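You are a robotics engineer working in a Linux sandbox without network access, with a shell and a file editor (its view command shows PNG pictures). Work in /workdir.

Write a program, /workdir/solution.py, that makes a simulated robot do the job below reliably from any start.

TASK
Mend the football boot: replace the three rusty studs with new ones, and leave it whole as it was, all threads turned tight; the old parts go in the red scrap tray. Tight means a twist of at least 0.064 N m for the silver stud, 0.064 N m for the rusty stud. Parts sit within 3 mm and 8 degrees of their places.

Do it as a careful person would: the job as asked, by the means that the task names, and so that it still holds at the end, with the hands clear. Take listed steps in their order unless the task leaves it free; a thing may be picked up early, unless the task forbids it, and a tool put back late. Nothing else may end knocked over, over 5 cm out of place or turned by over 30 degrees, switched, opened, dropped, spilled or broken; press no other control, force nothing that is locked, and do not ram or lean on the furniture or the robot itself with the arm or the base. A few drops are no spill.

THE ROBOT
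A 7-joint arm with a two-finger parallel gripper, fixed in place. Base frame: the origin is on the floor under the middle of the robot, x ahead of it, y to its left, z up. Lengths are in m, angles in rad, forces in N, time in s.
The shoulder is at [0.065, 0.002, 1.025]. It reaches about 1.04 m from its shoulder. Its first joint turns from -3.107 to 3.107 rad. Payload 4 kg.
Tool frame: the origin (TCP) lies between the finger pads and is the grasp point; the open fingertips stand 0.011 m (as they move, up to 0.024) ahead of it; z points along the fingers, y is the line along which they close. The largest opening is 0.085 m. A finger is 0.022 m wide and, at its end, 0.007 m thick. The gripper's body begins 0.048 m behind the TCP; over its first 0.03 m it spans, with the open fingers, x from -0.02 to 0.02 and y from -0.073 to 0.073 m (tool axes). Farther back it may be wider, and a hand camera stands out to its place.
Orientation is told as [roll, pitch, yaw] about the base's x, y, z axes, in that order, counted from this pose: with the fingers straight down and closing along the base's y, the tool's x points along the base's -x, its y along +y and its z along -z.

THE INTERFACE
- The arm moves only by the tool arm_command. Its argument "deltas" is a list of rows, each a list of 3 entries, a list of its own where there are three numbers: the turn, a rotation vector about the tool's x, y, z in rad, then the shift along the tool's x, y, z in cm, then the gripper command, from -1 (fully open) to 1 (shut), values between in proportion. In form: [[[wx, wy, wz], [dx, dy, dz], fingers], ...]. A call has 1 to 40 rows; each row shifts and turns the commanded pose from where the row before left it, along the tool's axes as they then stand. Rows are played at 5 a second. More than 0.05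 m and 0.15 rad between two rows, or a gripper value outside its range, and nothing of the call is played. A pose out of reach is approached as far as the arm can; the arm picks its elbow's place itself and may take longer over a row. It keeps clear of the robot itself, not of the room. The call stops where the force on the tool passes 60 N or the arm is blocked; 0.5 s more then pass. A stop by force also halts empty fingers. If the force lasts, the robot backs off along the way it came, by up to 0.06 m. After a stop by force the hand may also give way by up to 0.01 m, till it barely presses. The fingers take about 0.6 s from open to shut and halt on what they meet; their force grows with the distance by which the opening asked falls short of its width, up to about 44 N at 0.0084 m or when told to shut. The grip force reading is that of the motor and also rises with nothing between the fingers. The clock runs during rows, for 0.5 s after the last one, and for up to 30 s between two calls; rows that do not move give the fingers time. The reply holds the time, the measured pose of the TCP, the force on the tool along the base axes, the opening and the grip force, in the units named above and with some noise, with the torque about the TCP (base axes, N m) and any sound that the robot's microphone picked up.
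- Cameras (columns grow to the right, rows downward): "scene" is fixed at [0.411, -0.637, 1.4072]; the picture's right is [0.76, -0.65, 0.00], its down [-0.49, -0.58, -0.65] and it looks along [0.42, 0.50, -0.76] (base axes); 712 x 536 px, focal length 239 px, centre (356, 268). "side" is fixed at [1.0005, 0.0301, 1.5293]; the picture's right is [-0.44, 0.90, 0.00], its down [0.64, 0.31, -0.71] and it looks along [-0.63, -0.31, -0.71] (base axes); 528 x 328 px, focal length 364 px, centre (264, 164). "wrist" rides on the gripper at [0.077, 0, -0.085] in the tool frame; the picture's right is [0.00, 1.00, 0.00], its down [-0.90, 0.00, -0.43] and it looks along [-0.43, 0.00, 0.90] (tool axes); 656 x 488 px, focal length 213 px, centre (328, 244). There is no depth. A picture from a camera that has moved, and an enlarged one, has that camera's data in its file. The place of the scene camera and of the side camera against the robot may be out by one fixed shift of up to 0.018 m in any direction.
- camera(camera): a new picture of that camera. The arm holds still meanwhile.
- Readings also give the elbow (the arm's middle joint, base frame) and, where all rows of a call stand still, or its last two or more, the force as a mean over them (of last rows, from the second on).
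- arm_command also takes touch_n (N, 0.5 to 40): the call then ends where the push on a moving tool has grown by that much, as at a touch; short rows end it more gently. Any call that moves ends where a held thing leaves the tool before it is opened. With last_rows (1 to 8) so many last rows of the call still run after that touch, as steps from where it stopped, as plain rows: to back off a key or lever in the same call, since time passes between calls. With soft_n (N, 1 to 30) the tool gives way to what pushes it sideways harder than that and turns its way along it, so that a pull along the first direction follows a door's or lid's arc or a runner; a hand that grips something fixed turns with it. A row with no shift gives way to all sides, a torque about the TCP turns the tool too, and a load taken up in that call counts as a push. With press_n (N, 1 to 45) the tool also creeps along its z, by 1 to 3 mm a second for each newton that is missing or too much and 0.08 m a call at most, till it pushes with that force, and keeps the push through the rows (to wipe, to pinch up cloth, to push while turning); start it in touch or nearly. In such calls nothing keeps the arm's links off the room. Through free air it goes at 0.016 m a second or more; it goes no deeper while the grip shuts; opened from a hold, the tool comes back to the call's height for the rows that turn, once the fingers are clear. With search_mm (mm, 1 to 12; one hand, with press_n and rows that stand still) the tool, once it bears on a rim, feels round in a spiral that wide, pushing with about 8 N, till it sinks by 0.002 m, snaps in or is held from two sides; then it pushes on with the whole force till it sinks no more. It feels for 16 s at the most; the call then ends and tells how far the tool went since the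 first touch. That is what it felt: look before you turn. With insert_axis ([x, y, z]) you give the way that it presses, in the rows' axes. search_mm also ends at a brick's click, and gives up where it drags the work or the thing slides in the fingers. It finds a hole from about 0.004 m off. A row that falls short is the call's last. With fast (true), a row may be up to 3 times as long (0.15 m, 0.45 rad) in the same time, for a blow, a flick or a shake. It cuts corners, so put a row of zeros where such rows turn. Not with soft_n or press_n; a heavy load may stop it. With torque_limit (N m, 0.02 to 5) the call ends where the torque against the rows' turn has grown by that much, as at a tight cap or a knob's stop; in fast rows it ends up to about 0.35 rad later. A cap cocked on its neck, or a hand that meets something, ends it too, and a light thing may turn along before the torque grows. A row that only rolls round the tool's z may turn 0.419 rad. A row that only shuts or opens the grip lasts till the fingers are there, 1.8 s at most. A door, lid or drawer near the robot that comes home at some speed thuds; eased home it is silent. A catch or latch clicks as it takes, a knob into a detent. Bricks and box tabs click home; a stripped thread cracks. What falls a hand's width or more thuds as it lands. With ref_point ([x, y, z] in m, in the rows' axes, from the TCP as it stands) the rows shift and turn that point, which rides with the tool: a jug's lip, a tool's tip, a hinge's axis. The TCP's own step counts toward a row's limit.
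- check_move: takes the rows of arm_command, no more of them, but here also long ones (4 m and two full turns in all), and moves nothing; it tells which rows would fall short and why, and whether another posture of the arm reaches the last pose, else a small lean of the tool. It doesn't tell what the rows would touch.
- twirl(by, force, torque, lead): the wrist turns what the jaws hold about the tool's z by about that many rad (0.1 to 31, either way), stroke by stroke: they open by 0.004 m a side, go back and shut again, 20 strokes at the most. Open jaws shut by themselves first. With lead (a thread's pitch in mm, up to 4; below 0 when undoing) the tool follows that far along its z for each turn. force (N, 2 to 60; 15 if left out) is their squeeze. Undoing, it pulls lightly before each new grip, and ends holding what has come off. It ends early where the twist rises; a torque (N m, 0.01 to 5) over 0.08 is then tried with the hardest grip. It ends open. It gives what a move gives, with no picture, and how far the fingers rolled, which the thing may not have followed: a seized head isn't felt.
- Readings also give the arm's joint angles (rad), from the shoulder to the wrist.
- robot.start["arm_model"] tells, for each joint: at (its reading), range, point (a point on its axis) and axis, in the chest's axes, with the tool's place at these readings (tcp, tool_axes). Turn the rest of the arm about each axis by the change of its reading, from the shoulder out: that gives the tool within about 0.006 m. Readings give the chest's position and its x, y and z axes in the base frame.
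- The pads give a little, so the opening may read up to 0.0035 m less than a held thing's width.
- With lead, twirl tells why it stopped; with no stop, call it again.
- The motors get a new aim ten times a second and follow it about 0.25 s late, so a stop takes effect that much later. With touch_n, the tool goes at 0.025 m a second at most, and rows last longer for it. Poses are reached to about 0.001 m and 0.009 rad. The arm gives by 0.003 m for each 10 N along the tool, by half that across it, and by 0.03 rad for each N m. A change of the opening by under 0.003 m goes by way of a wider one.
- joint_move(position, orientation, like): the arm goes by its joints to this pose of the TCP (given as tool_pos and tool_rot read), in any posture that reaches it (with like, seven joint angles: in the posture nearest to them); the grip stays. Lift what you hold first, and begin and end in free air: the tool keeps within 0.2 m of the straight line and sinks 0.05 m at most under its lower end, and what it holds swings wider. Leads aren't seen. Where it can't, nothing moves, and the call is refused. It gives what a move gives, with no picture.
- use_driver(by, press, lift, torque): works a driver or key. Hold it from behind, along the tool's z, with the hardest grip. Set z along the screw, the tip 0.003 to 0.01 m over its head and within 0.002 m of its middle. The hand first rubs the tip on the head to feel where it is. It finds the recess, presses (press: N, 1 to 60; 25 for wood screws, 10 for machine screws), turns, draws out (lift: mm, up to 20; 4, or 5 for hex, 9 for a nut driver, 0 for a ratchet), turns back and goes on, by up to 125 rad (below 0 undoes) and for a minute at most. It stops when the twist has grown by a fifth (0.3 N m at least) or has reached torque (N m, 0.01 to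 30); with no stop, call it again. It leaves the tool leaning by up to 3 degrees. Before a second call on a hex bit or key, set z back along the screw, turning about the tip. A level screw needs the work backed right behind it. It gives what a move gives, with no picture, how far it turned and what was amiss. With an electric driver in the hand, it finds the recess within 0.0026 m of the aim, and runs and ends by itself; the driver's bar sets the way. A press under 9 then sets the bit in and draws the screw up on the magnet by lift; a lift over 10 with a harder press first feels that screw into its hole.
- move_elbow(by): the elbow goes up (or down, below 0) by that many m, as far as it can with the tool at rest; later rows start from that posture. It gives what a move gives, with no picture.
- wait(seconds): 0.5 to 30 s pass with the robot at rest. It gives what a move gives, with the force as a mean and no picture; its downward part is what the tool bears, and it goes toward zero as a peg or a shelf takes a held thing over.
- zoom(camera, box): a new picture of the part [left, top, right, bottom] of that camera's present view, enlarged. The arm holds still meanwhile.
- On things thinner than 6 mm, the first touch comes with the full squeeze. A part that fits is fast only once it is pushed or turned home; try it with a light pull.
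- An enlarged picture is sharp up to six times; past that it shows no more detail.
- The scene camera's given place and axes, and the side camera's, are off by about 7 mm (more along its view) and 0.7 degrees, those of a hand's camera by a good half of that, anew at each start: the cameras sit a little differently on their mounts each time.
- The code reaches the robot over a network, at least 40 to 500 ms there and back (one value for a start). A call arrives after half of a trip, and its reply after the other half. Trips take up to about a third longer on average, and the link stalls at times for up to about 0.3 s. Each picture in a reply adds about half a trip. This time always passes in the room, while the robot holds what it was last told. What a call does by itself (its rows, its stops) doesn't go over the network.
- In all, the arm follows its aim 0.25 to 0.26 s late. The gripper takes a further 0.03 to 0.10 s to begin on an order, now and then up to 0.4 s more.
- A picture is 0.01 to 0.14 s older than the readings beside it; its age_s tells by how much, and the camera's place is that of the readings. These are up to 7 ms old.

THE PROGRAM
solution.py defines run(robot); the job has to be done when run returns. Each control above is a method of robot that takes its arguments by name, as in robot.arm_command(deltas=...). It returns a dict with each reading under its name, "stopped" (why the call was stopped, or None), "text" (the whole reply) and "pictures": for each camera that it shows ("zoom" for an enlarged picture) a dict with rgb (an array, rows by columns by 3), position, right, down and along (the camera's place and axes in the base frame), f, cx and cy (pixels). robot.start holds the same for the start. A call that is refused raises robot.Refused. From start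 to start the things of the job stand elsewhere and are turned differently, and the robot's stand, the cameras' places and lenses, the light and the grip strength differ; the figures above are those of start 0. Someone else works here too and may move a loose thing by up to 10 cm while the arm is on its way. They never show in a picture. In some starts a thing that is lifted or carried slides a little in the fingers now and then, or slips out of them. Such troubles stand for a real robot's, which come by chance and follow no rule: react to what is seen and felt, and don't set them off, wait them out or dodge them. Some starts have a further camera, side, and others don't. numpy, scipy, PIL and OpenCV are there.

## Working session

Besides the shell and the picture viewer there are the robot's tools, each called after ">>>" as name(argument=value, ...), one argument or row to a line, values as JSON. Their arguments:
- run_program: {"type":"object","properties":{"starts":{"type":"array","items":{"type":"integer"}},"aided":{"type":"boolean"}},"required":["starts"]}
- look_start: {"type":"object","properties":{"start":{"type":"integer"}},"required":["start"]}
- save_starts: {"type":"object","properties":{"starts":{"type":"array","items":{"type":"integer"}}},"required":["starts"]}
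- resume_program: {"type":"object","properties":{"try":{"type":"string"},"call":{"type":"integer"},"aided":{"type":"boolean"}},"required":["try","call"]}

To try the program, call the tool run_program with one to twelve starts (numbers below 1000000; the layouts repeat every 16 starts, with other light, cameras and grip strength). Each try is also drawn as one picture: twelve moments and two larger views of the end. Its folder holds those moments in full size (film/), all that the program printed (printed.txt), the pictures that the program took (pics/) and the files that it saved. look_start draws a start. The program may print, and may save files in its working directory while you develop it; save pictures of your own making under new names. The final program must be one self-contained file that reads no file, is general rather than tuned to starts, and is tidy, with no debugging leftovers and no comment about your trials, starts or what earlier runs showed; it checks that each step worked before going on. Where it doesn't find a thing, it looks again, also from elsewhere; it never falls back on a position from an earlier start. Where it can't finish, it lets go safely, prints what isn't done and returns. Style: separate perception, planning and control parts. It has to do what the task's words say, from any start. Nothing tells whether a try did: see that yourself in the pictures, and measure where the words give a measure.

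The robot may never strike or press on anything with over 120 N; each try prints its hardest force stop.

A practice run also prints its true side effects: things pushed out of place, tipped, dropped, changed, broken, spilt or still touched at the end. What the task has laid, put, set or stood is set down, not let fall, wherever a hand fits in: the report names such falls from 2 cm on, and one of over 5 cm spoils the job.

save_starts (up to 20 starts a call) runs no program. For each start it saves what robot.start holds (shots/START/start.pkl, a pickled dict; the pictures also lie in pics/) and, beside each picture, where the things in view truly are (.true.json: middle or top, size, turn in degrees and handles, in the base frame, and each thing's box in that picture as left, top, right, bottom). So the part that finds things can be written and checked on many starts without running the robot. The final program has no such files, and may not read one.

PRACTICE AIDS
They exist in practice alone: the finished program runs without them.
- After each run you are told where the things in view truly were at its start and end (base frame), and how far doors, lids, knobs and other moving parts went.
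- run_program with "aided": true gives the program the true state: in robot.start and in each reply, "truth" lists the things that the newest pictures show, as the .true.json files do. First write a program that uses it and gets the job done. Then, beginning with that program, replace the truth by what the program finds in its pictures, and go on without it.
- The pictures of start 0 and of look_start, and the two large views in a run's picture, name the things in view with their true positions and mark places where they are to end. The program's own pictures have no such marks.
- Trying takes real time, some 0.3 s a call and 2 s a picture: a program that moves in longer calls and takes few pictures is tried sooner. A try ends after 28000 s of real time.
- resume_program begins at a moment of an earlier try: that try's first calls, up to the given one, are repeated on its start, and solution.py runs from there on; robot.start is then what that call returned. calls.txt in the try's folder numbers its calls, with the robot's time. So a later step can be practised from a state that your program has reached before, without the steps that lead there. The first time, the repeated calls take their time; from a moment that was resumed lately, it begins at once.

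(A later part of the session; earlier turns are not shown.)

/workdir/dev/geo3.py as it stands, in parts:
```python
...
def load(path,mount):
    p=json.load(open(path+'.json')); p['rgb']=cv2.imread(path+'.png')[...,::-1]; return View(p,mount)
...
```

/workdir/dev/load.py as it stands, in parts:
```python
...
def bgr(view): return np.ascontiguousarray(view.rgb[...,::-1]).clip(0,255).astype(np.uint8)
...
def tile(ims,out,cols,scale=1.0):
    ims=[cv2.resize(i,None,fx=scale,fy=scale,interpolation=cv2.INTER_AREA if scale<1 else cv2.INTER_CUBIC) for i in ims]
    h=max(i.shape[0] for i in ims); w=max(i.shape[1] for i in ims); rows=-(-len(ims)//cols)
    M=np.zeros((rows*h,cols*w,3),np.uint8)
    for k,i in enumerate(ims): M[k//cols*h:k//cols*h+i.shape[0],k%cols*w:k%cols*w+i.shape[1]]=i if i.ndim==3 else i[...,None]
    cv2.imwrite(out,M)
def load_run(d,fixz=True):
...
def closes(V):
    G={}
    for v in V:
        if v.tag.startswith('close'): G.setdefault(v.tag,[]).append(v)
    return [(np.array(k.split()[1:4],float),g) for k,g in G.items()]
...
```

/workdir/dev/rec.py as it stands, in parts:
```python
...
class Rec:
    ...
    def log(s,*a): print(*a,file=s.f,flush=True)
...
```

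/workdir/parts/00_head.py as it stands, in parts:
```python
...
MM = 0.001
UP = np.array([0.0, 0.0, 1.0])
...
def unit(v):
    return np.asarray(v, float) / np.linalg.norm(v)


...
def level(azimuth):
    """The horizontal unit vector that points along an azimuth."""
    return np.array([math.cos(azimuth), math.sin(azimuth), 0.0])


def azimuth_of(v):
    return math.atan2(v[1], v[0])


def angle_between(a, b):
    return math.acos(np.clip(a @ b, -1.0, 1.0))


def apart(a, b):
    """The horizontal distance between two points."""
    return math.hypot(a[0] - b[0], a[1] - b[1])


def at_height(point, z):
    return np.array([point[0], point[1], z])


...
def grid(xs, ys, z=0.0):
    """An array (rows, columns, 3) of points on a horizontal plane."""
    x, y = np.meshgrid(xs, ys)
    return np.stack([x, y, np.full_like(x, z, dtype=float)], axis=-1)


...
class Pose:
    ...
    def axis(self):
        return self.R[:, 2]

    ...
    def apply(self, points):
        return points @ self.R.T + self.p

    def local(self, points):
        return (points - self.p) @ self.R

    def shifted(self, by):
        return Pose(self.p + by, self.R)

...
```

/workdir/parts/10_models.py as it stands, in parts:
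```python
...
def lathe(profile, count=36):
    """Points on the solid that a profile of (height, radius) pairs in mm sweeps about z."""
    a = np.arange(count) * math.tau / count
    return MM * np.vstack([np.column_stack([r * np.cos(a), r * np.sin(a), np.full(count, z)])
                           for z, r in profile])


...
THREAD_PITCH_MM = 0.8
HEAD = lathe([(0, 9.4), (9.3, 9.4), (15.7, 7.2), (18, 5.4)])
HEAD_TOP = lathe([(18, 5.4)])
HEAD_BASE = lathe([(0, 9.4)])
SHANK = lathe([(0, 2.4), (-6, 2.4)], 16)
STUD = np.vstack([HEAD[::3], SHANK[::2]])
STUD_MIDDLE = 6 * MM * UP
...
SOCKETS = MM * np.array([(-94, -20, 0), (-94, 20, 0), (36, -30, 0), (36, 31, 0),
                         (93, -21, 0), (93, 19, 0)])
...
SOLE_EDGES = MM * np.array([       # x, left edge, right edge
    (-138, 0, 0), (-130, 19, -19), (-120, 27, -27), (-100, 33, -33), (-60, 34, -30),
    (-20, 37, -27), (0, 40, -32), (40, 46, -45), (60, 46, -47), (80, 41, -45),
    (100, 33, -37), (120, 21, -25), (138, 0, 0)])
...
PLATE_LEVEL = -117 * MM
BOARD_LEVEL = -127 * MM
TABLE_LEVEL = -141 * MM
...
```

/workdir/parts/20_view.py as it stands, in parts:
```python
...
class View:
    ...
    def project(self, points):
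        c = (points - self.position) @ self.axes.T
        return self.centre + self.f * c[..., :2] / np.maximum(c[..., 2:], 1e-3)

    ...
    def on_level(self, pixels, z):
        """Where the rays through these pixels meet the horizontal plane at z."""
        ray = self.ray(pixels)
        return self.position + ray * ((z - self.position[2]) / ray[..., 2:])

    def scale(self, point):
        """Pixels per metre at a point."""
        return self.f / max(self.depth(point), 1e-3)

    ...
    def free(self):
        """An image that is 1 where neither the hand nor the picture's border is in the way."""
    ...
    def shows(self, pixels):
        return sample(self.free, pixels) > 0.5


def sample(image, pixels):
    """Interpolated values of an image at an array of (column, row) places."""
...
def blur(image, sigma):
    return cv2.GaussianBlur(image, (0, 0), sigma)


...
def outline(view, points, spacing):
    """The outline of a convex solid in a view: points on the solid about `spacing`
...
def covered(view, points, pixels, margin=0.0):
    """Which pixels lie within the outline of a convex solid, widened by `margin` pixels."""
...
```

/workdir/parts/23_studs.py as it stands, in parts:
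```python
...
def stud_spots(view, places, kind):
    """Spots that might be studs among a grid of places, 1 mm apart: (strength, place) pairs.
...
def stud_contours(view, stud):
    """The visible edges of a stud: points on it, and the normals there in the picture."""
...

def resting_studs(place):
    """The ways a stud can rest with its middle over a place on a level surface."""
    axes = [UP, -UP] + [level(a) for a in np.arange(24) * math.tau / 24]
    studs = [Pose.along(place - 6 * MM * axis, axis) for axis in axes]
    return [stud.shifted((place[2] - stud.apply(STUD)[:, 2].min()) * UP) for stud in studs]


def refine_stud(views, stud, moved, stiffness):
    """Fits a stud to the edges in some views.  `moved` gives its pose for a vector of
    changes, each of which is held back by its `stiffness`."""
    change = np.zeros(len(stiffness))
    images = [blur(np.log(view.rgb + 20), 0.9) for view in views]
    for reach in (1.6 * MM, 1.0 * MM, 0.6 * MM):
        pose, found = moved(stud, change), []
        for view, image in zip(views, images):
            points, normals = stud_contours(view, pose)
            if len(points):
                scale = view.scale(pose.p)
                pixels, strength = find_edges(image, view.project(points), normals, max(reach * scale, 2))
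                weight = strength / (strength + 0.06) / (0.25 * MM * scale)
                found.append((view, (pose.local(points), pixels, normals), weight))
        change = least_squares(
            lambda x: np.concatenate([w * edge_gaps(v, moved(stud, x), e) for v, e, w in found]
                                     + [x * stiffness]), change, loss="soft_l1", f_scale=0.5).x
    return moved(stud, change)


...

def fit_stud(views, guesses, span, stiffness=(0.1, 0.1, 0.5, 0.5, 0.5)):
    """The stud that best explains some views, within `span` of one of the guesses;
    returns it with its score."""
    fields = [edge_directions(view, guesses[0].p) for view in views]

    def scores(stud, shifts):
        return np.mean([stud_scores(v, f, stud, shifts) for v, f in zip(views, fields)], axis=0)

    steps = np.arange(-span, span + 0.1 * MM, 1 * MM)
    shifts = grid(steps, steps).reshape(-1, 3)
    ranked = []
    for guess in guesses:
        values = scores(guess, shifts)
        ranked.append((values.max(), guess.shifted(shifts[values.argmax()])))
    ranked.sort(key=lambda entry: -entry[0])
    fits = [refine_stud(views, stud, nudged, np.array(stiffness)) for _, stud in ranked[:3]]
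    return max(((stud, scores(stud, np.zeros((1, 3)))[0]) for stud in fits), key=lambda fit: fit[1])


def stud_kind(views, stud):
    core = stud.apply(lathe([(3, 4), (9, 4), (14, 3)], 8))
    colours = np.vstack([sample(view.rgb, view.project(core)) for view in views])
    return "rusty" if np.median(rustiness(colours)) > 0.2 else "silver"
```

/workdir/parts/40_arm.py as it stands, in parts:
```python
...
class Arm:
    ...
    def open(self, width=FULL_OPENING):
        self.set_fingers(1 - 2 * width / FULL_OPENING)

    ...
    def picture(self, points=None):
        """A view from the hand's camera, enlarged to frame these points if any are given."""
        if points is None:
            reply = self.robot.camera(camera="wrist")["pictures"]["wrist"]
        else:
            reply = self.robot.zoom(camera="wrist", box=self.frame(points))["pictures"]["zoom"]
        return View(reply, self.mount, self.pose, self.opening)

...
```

```bash
cd /workdir; cat > dev/t5.py <<'E'
exec(open('dev/load.py').read())
rng=np.random.default_rng(0); ims=[]
for d in sorted(glob.glob('runs/013*')):
    boot,V=load_run(d[5:])
    for c,g in closes(V):
        g=g[:3]; t=time.time(); p=c+np.r_[rng.uniform(-.006,.006,2),0]
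        G=[s for z in (TABLE_LEVEL,BOARD_LEVEL,PLATE_LEVEL) for s in resting_studs(at_height(p,0.881+z))]
        stud,sc=fit_stud(g,G,10*MM)
        print(d[9:],'err',((stud.apply(STUD_MIDDLE)-c)*1000).round(1),'tilt %.1f az %.0f'%(np.degrees(angle_between(stud.axis,UP)),np.degrees(azimuth_of(stud.axis))),'score %.2f'%sc,stud_kind(g,stud),'%.1fs'%(time.time()-t))
        if abs(stud.axis[2])<0.5 or len(ims)<6:
          for v in g:
            im=bgr(v); 
            for q in v.project(stud_contours(v,stud)[0]): im[int(round(q[1])),int(round(q[0]))]=(0,255,0)
            u=v.project(c).astype(int); ims.append(im[u[1]-70:u[1]+70,u[0]-70:u[0]+70])
tile(ims,'v/a.png',6,2.2)
E
python3 dev/t5.py
```

```text
start32 err [ 0.5  0.2 -0.1] tilt 0.9 az 78 score 0.55 silver 2.1s
start32 err [-0.   0.3  0.2] tilt 1.9 az 45 score 0.59 silver 1.6s
start32 err [ 0.9 -0.1  0.6] tilt 1.2 az 72 score 0.58 silver 1.7s
start33 err [ 0.5 -0.2 -0.1] tilt 0.4 az -70 score 0.68 silver 1.9s
start33 err [-0.1 -0.2  0.3] tilt 0.9 az 121 score 0.66 silver 1.8s
start33 err [-0.5 -0.2 -0.7] tilt 1.4 az 99 score 0.60 silver 1.5s
start34 err [ 0.5 -0.4 -0.3] tilt 1.4 az 113 score 0.69 silver 1.5s
start34 err [ 0.6 -0.4 -0.2] tilt 0.5 az -170 score 0.58 silver 1.7s
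start34 err [ 0.2 -0.1 -0.9] tilt 0.6 az 90 score 0.65 silver 2.1s
start35 err [ 0.5 -0.  -0.8] tilt 0.6 az 116 score 0.60 silver 1.9s
start35 err [-0.5 -0.3 -0.4] tilt 2.3 az 143 score 0.65 silver 1.6s
start35 err [-0.5 -0.2 -1.4] tilt 1.2 az 124 score 0.68 silver 1.7s
start37 err [-0.5 -0.1 -0.5] tilt 0.6 az -153 score 0.68 silver 1.8s
start37 err [-0.  -1.  -0.1] tilt 90.3 az -133 score 0.47 silver 1.7s
start37 err [-0.3 -0.3 -0.1] tilt 2.2 az 11 score 0.66 silver 2.1s
start38 err [ 0.7 -0.1  0.2] tilt 0.8 az -159 score 0.54 silver 1.7s
start38 err [-0.1 -0.1  0.5] tilt 89.2 az 111 score 0.44 silver 1.5s
start38 err [ 0.2  0.1 -0.1] tilt 1.7 az -134 score 0.58 silver 1.5s
start41 err [ 0.6 -0.5  0.1] tilt 0.7 az 175 score 0.54 silver 1.9s
start41 err [ 1.1 -0.4  0.5] tilt 0.5 az -1 score 0.52 silver 1.7s
start41 err [ 0.9 -0.5  0.3] tilt 0.4 az -6 score 0.60 silver 1.7s
start44 err [ 0.6  0.3 -0.3] tilt 0.9 az -33 score 0.58 silver 2.1s
start44 err [ 0.7 -0.1 -0.4] tilt 2.0 az 50 score 0.53 silver 2.0s
start44 err [0.5 0.3 0.1] tilt 0.6 az 100 score 0.53 silver 2.1s
start45 err [ 0.1  0.  -0.4] tilt 1.6 az 29 score 0.59 silver 2.1s
start45 err [ 0.7  0.4 -0.2] tilt 1.8 az 44 score 0.60 silver 1.7s
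start45 err [ 0.7 -0.2  0.5] tilt 0.5 az 81 score 0.57 silver 1.5s
start46 err [ 0.1 -0.4  0.7] tilt 0.7 az 19 score 0.49 silver 1.6s
start46 err [0.2 0.1 0. ] tilt 1.0 az 75 score 0.55 silver 1.7s
start46 err [ 0.6 -0.2 -0.2] tilt 1.9 az 58 score 0.54 silver 1.8s
```

View /workdir/v/a.png

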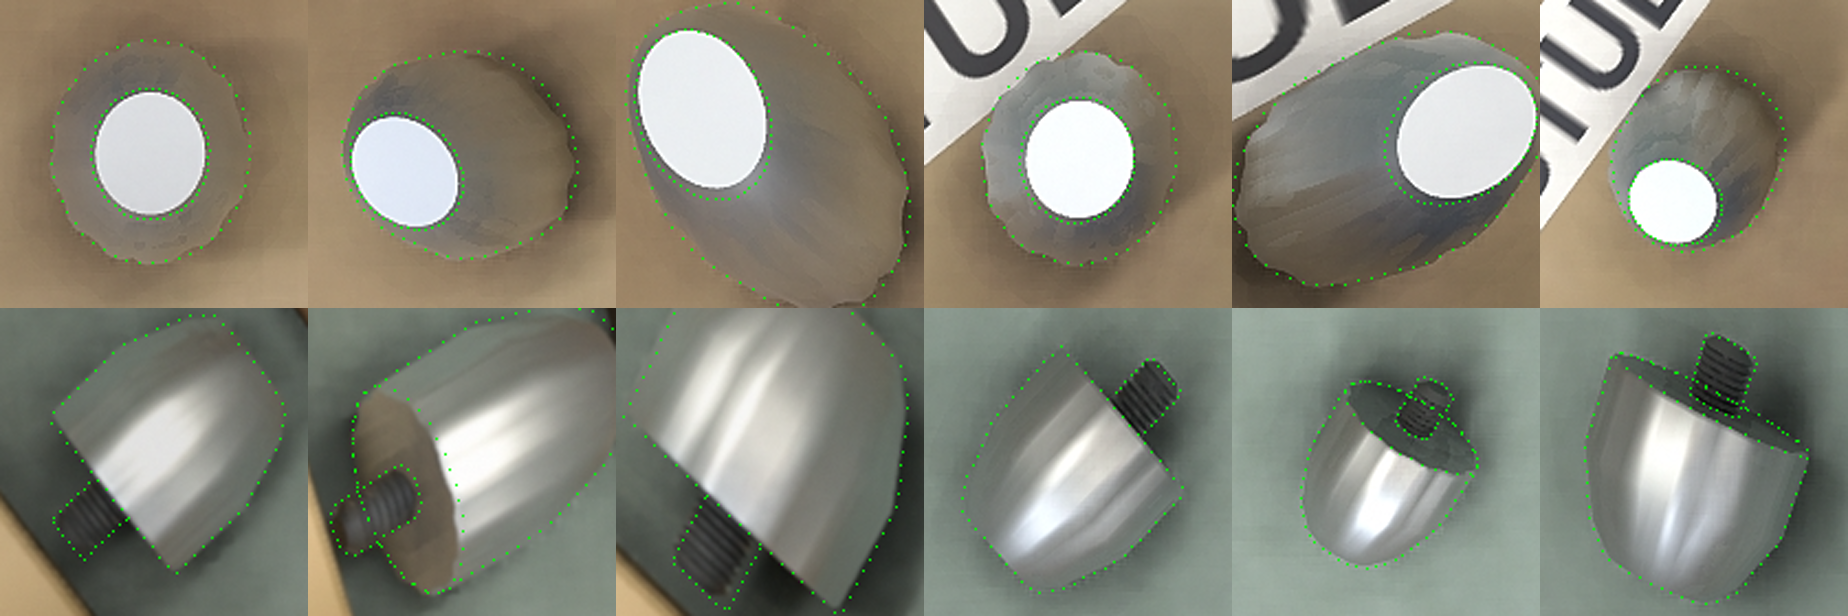

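```bash
cd /workdir; python3 - <<'E'
import re
s=open('parts/10_models.py').read()
s=s.replace("HEAD = lathe([(0, 9.4), (9.3, 9.4), (15.7, 7.2), (18, 5.4)])","HEAD = lathe([(0, 9.25), (9, 9.25), (15.7, 6.9), (18, 5.1)])").replace("lathe([(18, 5.4)])","lathe([(18, 5.1)])").replace("lathe([(0, 9.4)])","lathe([(0, 9.25)])")
open('parts/10_models.py','w').write(s)
s=open('parts/23_studs.py').read()
s=s.replace("images = [blur(np.log(view.rgb + 20), 0.9) for view in views]","images = [blur(view.rgb, 0.9) / (blur(view.rgb, 8.0) + 20) for view in views]")
open('parts/23_studs.py','w').write(s)
E
cat > dev/t6.py <<'E'
exec(open('dev/load.py').read())
for d in sorted(glob.glob('runs/013*')):
    boot,V=load_run(d[5:]); T=[c for c,g in closes(V)]
    out=[]; t=time.time()
    for v in V:
        if v.tag!='survey': continue
        c=boot.local(v.position); P=boot.apply(grid(c[0]+np.arange(-170,171)*MM,c[1]+np.arange(-125,126)*MM,BOARD_LEVEL+0.02))
        for s,p in stud_spots(v,P,'silver'):
            if s<0.15 or any(covered(v,boot.apply(np.r_[SOLE_EDGES[:,[0,1,1]]*[1,1,0],SOLE_EDGES[:,[0,2,2]]*[1,1,0],np.vstack([HEAD+k for k in SOCKETS])]),v.project(p)[None],2)): continue
            k=[i for i,t_ in enumerate(T) if apart(t_,p)<0.016]
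            G=[g for z in (TABLE_LEVEL,BOARD_LEVEL) for g in resting_studs(at_height(v.on_level(v.project(p),0.881+z+0.02),0.881+z))]
            stud,sc=fit_stud([v],G,8*MM)
            out.append((sc,s,k[0] if k else -1,boot.local(p)[:2]*1000, stud.axis[2]))
    out.sort(key=lambda e:-e[0])
    print(d[9:],len(out),'%.1fs'%(time.time()-t),' '.join(f"#{k}:{sc:.2f}/{s:.2f}/{e:.0f}" if k>=0 else f"{sc:.2f}/{s:.2f}({p[0]:.0f},{p[1]:.0f})" for sc,s,k,p,e in out[:7]))
E
python3 dev/t6.py; python3 dev/t5.py | awk '{print $(NF-2)}' | xargs
```

```text
start32 14 8.3s #2:0.91/0.52/1 #1:0.85/0.49/1 #0:0.85/0.71/1 0.65/0.28(-9,117) 0.56/0.21(-27,119) 0.51/0.18(260,-65) 0.51/0.17(247,-73)
start33 15 8.5s #1:0.92/0.70/1 #2:0.85/0.63/1 #2:0.83/0.47/1 #0:0.81/0.73/1 #0:0.75/0.50/1 0.62/0.26(-10,111) 0.58/0.25(231,-72)
start34 15 6.9s #0:0.82/0.70/1 #2:0.82/0.60/1 #1:0.80/0.37/1 0.60/0.20(-9,118) 0.60/0.19(-13,-237) 0.57/0.17(-32,111) 0.56/0.19(94,-242)
start35 16 6.8s #2:0.90/0.64/1 #1:0.89/0.58/1 #0:0.81/0.65/1 0.67/0.27(337,-230) 0.60/0.21(-9,111) 0.59/0.24(124,-228) 0.55/0.16(-27,119)
start37 12 4.6s #0:0.87/0.58/1 #2:0.87/0.62/1 0.64/0.18(9,119) 0.61/0.21(-9,118) #1:0.61/0.56/-1 0.54/0.25(232,-71) 0.49/0.18(24,119)
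start38 14 5.6s #2:0.85/0.75/1 #0:0.73/0.47/1 #1:0.62/0.42/-1 0.62/0.22(-10,112) 0.59/0.16(-27,120) 0.54/0.22(94,-227) 0.51/0.19(260,-66)
start41 19 8.0s #0:0.91/0.56/1 #2:0.79/0.70/1 #1:0.79/0.42/1 0.63/0.29(-9,112) 0.58/0.15(246,-74) 0.56/0.20(-27,120) 0.52/0.24(4,-247)
start44 11 5.2s #2:0.90/0.64/1 #1:0.88/0.52/1 #0:0.79/0.67/1 0.59/0.16(246,-74) 0.49/0.46(-60,115) 0.43/0.29(300,-66) 0.43/0.18(261,-66)
start45 11 4.9s #0:0.86/0.63/1 #2:0.84/0.48/1 #1:0.82/0.44/1 0.62/0.23(-9,111) 0.56/0.16(-26,119) 0.49/0.43(-60,116) 0.47/0.18(261,-65)
start46 13 5.7s #1:0.90/0.54/1 #0:0.83/0.56/1 #2:0.80/0.54/1 0.63/0.31(-8,112) 0.60/0.19(248,-74) 0.58/0.20(-25,120) 0.52/0.16(15,120)
0.66 0.71 0.68 0.76 0.74 0.68 0.76 0.66 0.73 0.68 0.69 0.74 0.74 0.47 0.70 0.65 0.33 0.68 0.59 0.63 0.68 0.66 0.58 0.64 0.66 0.65 0.66 0.61 0.65 0.65
```

```bash
cd /workdir; cat > dev/t7.py <<'E'
exec(open('dev/load.py').read())
def make(g0,hp,bl,sub):
    def edge_directions(view, near):
        k=view.scale(near)*MM
        image=np.log(view.rgb+20); smooth = blur(image, 0.9)-(blur(image,hp*k) if hp else 0)
        gx, gy = (cv2.Sobel(smooth, cv2.CV_32F, *order, scale=1 / 8) for order in ((1, 0), (0, 1)))
        xx, yy, xy = ((a * b).sum(axis=2) for a, b in ((gx, gx), (gy, gy), (gx, gy)))
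        field = np.dstack([xx - yy, 2 * xy]) * (view.free / (xx + yy + g0 ** 2))[..., None]
        return blur(field, bl*k)-sub*blur(field,1.5*k)
    return edge_directions
D=[]
for d in ('013_start37','013_start38','013_start41'):
    boot,V=load_run(d)
    for c,g in closes(V):
        if c[2]<0.75 or d.endswith('41'): D.append((c,g[:3]))
for par in [(0.02,0,.35,0),(0.02,0,.35,1),(0.01,0.8,.35,0),(0.01,0.8,.3,1),(0.02,0.8,.3,0),(0.01,0.5,.3,0),(0.006,0.5,.3,0)]:
    edge_directions=make(*par); o=''
    for c,g in D:
        G=[s for z in (TABLE_LEVEL,BOARD_LEVEL) for s in resting_studs(at_height(c+[.0033,.0024,0],0.881+z))]
        r=[fit_stud(g,[s for s in G if f(s.axis[2])],8*MM) for f in (lambda z:z>.5,lambda z:z<-.5,lambda z:abs(z)<.5)]
        o+=' | '+' '.join('%.2f'%x[1] for x in r)+(' az%.0f'%np.degrees(azimuth_of(r[2][0].axis)) if c[2]<.75 else '')
    print(par,o)
E
python3 dev/t7.py
```

```text
(0.02, 0, 0.35, 0)  | 0.25 0.24 0.47 az-134 | 0.27 0.25 0.45 az111 | 0.58 0.34 0.28 | 0.61 0.33 0.20 | 0.66 0.41 0.30
(0.02, 0, 0.35, 1)  | 0.08 0.11 0.26 az-134 | 0.06 0.10 0.25 az111 | 0.27 0.11 0.07 | 0.34 0.12 0.06 | 0.35 0.17 0.09
(0.01, 0.8, 0.35, 0)  | 0.22 0.27 0.48 az-134 | 0.18 0.24 0.46 az111 | 0.70 0.35 0.20 | 0.70 0.37 0.22 | 0.77 0.47 0.31
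(0.01, 0.8, 0.3, 1)  | 0.06 0.09 0.22 az-134 | 0.05 0.08 0.25 az111 | 0.24 0.11 0.06 | 0.27 0.13 0.08 | 0.25 0.13 0.08
(0.02, 0.8, 0.3, 0)  | 0.19 0.23 0.43 az-134 | 0.16 0.19 0.42 az111 | 0.62 0.28 0.16 | 0.64 0.30 0.18 | 0.72 0.42 0.27
(0.01, 0.5, 0.3, 0)  | 0.20 0.24 0.47 az-134 | 0.18 0.20 0.45 az111 | 0.67 0.32 0.18 | 0.67 0.34 0.20 | 0.76 0.46 0.29
(0.006, 0.5, 0.3, 0)  | 0.22 0.27 0.51 az-134 | 0.21 0.23 0.48 az111 | 0.71 0.37 0.21 | 0.71 0.38 0.22 | 0.78 0.48 0.31
```

```bash
cd /workdir; python3 - <<'E'
s=open('parts/23_studs.py').read()
a=s.index('def edge_directions'); b=s.index('def resting_studs')
s=s[:a]+'''def stud_cues(view, near):
    """For each pixel: the direction of a sharp edge there as a doubled angle (two values,
    small for a faint edge), and how much darker it is than its surroundings."""
    per_mm = view.scale(near) * MM
    image = np.log(view.rgb + 20)
    sharp = blur(image, 0.9) - blur(image, max(0.6 * per_mm, 2.0))
    gx, gy = (cv2.Sobel(sharp, cv2.CV_32F, *order, scale=1 / 8) for order in ((1, 0), (0, 1)))
    xx, yy, xy = ((a * b).sum(axis=2) for a, b in ((gx, gx), (gy, gy), (gx, gy)))
    energy = xx + yy + 0.01 ** 2
    grey = image.mean(axis=2)
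    dark = np.clip((blur(grey, 5 * per_mm) - grey) / 0.3, -1, 1)
    cues = np.dstack([(xx - yy) / energy, 2 * xy / energy, dark])
    return blur(cues * view.free[..., None], 0.35 * per_mm)


def clear_of_head(view, stud, points):
    """Which points of a stud's shank its head doesn't hide."""
    facing = stud.local(view.position)[2] < 0
    return facing | ~covered(view, stud.apply(HEAD), view.project(points), 1.0)


def stud_contours(view, stud):
    """The visible edges of a stud: points on it, and the normals there in the picture."""
    points, normals = outline(view, stud.apply(SHANK), 1.5 * MM)
    shown = clear_of_head(view, stud, points)
    contours = [outline(view, stud.apply(HEAD), 1.2 * MM), (points[shown], normals[shown])]
    rise = unit(stud.local(view.position))[2]
    if rise > 0.3:
        contours.append(outline(view, stud.apply(HEAD_TOP), 0.6 * MM))
    elif rise < -0.1:
        contours.append(outline(view, stud.apply(HEAD_BASE), 1.5 * MM))
    points, normals = map(np.vstack, zip(*contours))
    shown = view.shows(view.project(points))
    return points[shown], normals[shown]


def stud_scores(view, cues, stud, shifts):
    """How well a stud explains a picture (up to 1), for each of many small shifts of it."""
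    points, normals = stud_contours(view, stud)
    if len(points) < 20:
        return np.zeros(len(shifts))
    x, y = normals.T
    shank = stud.apply(SHANK_CORE)
    shank = shank[clear_of_head(view, stud, shank)]
    wanted = np.vstack([np.column_stack([x * x - y * y, 2 * x * y, 0 * x]), np.tile(UP, (len(shank), 1))])
    moves = view.project(stud.p + shifts) - view.project(stud.p)
    pixels = view.project(np.vstack([points, shank])) + moves[:, None]
    return np.einsum("spc,pc->s", sample(cues, pixels), wanted) / len(wanted)


'''+s[b:]
a=s.index('def fit_stud'); b=s.index('def stud_kind')
s=s[:a]+'''def fit_stud(views, guesses, span, stiffness=(0.1, 0.1, 0.5, 0.5, 0.5)):
    """The stud that best explains some views, within `span` of one of the guesses;
    returns it with its score."""
    cues = [stud_cues(view, guesses[0].p) for view in views]

    def best_shift(stud, shifts):
        scores = np.mean([stud_scores(v, c, stud, shifts) for v, c in zip(views, cues)], axis=0)
        return stud.shifted(shifts[scores.argmax()]), scores.max()

    steps = np.arange(-span, span + 0.1 * MM, 1 * MM)
    shifts = grid(steps, steps).reshape(-1, 3)
    ranked = sorted((best_shift(guess, shifts) for guess in guesses), key=lambda fit: -fit[1])
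    lying = [stud for stud, _ in ranked if abs(stud.axis[2]) < 0.7][:3]
    on_end = [stud for stud, _ in ranked if abs(stud.axis[2]) >= 0.7][:2]
    return max((best_shift(refine_stud(views, stud, nudged, np.array(stiffness)), np.zeros((1, 3)))
                for stud in lying + on_end), key=lambda fit: fit[1])


'''+s[b:]
open('parts/23_studs.py','w').write(s)
s=open('parts/10_models.py').read()
s=s.replace("STUD = np.vstack","SHANK_CORE = lathe([(-1.5, 1.3), (-3, 1.3), (-4.5, 1.3)], 6)\nSTUD = np.vstack")
open('parts/10_models.py','w').write(s)
E
cat > dev/t8.py <<'E'
exec(open('dev/load.py').read())
rng=np.random.default_rng(1)
for d in ('013_start32','013_start33','013_start34','013_start37','013_start38','013_start45'):
    boot,V=load_run(d); C=closes(V)
    for c,g in C:
        g=g[:3]; o=[]
        for k in range(6):
            p=c+(0.04*level(k*math.tau/5) if k else np.r_[rng.uniform(-.006,.006,2),0])
            if k and min(apart(p,c2) for c2,_ in C)<0.03: continue
            G=[s for z in (TABLE_LEVEL,BOARD_LEVEL) for s in resting_studs(at_height(p,0.881+z))]
            st,sc=fit_stud(g,G,11*MM); o.append('%.2f'%sc+'ULD'[int(round(1-st.axis[2]))]+(str(((st.apply(STUD_MIDDLE)-c)*1000).round(1)) if k==0 else ''))
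        print(d[9:],*o)
E
python3 dev/t8.py & python3 dev/t6.py > v/t6.txt; wait; cat v/t6.txt
```

```text
32 0.70U[0.5 0.3 0.4] 0.04L 0.02L 0.02L 0.21L 0.18L
32 0.73U[0.2 0.4 0.8] 0.10L 0.30L 0.16L 0.24L 0.23U
32 0.71U[ 1.  -0.   1.1] 0.04L 0.03L 0.12L 0.25L 0.23L
33 0.76U[ 0.5 -0.2  0.1] 0.26L 0.15L 0.03L 0.07L
33 0.71U[-0.1 -0.2  0.4] 0.25L 0.11L 0.16L 0.01L
33 0.69U[-0.5 -0.  -0.2] 0.08L 0.27L 0.13L 0.01L 0.01L
34 0.71U[ 0.5 -0.2  0. ] 0.21L 0.04L 0.12L 0.23L 0.02L
34 0.66U[ 0.5 -0.5  0.3] 0.14L 0.08L 0.02L 0.12L 0.28L
34 0.69U[ 0.2 -0.1 -0.4] 0.09L 0.25L 0.22L 0.04L 0.03L
37 0.71U[-0.4 -0.2 -0.4] 0.15L 0.27L 0.13L 0.17L 0.23L
37 0.57L[-0.1 -1.  -0.3] 0.23L 0.13L 0.30L 0.24L 0.20L
37 0.66U[-0.  -0.3  0.4] 0.04L 0.24L 0.03L 0.07U 0.04U
38 0.70U[ 0.6 -0.1  0.5] 0.16L 0.22L 0.06L 0.24L
38 0.54L[-0.1 -0.1  0.5] 0.04U 0.03L 0.05L 0.15L
38 0.68U[0.1 0.  0.3] 0.39U 0.15L 0.17L 0.19L 0.24L
45 0.67U[0.2 0.1 0.1] 0.05L 0.15L 0.02L 0.03L 0.04L
45 0.67U[ 0.9  0.4 -0.1] 0.16L 0.28L 0.02L 0.13L 0.04L
45 0.66U[ 0.7 -0.2  0.7] 0.14L 0.01L 0.24L 0.26L 0.19L
start32 14 9.0s #2:0.87/0.52/1 #1:0.80/0.49/1 #0:0.79/0.71/1 0.69/0.28(-9,117) 0.59/0.21(-27,119) 0.54/0.34(300,-65) 0.54/0.17(247,-73)
start33 15 9.0s #2:0.87/0.63/1 #1:0.85/0.70/1 #2:0.78/0.47/1 #0:0.78/0.73/1 #0:0.72/0.50/1 0.63/0.18(-28,119) 0.61/0.26(-10,111)
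start34 15 9.3s #1:0.81/0.37/1 #0:0.81/0.70/1 #2:0.71/0.60/1 0.61/0.17(-32,111) 0.58/0.20(-9,118) 0.53/0.19(-13,-237) 0.51/0.27(-55,108)
start35 16 10.0s #1:0.87/0.58/1 #0:0.80/0.65/1 #2:0.80/0.64/1 0.61/0.16(-27,119) 0.59/0.21(-9,111) 0.56/0.24(124,-228) 0.55/0.27(337,-230)
start37 12 7.6s #0:0.81/0.58/1 #2:0.78/0.62/1 0.66/0.18(9,119) 0.66/0.21(-9,118) #1:0.58/0.56/0 0.49/0.18(24,119) 0.48/0.24(301,-71)
start38 14 8.9s #2:0.79/0.75/1 #0:0.75/0.47/1 #1:0.65/0.42/-0 0.64/0.16(-27,120) 0.59/0.22(-10,112) 0.51/0.32(299,-66) 0.48/0.19(260,-66)
start41 19 12.3s #0:0.88/0.56/1 #1:0.79/0.42/1 #2:0.78/0.70/1 0.62/0.20(-27,120) 0.57/0.29(-9,112) 0.55/0.24(4,-247) 0.54/0.15(246,-74)
start44 11 7.7s #1:0.90/0.52/1 #2:0.88/0.64/1 #0:0.80/0.67/1 0.56/0.16(246,-74) 0.47/0.31(231,-72) 0.45/0.18(261,-66) 0.45/0.29(300,-66)
start45 11 7.8s #1:0.83/0.44/1 #2:0.81/0.48/1 #0:0.78/0.63/1 0.60/0.23(-9,111) 0.59/0.16(-26,119) 0.48/0.26(231,-71) 0.46/0.43(-60,116)
start46 13 8.7s #1:0.87/0.54/1 #2:0.78/0.54/1 #0:0.77/0.56/1 0.60/0.20(-25,120) 0.60/0.31(-8,112) 0.56/0.17(-40,112) 0.52/0.16(15,120)
```

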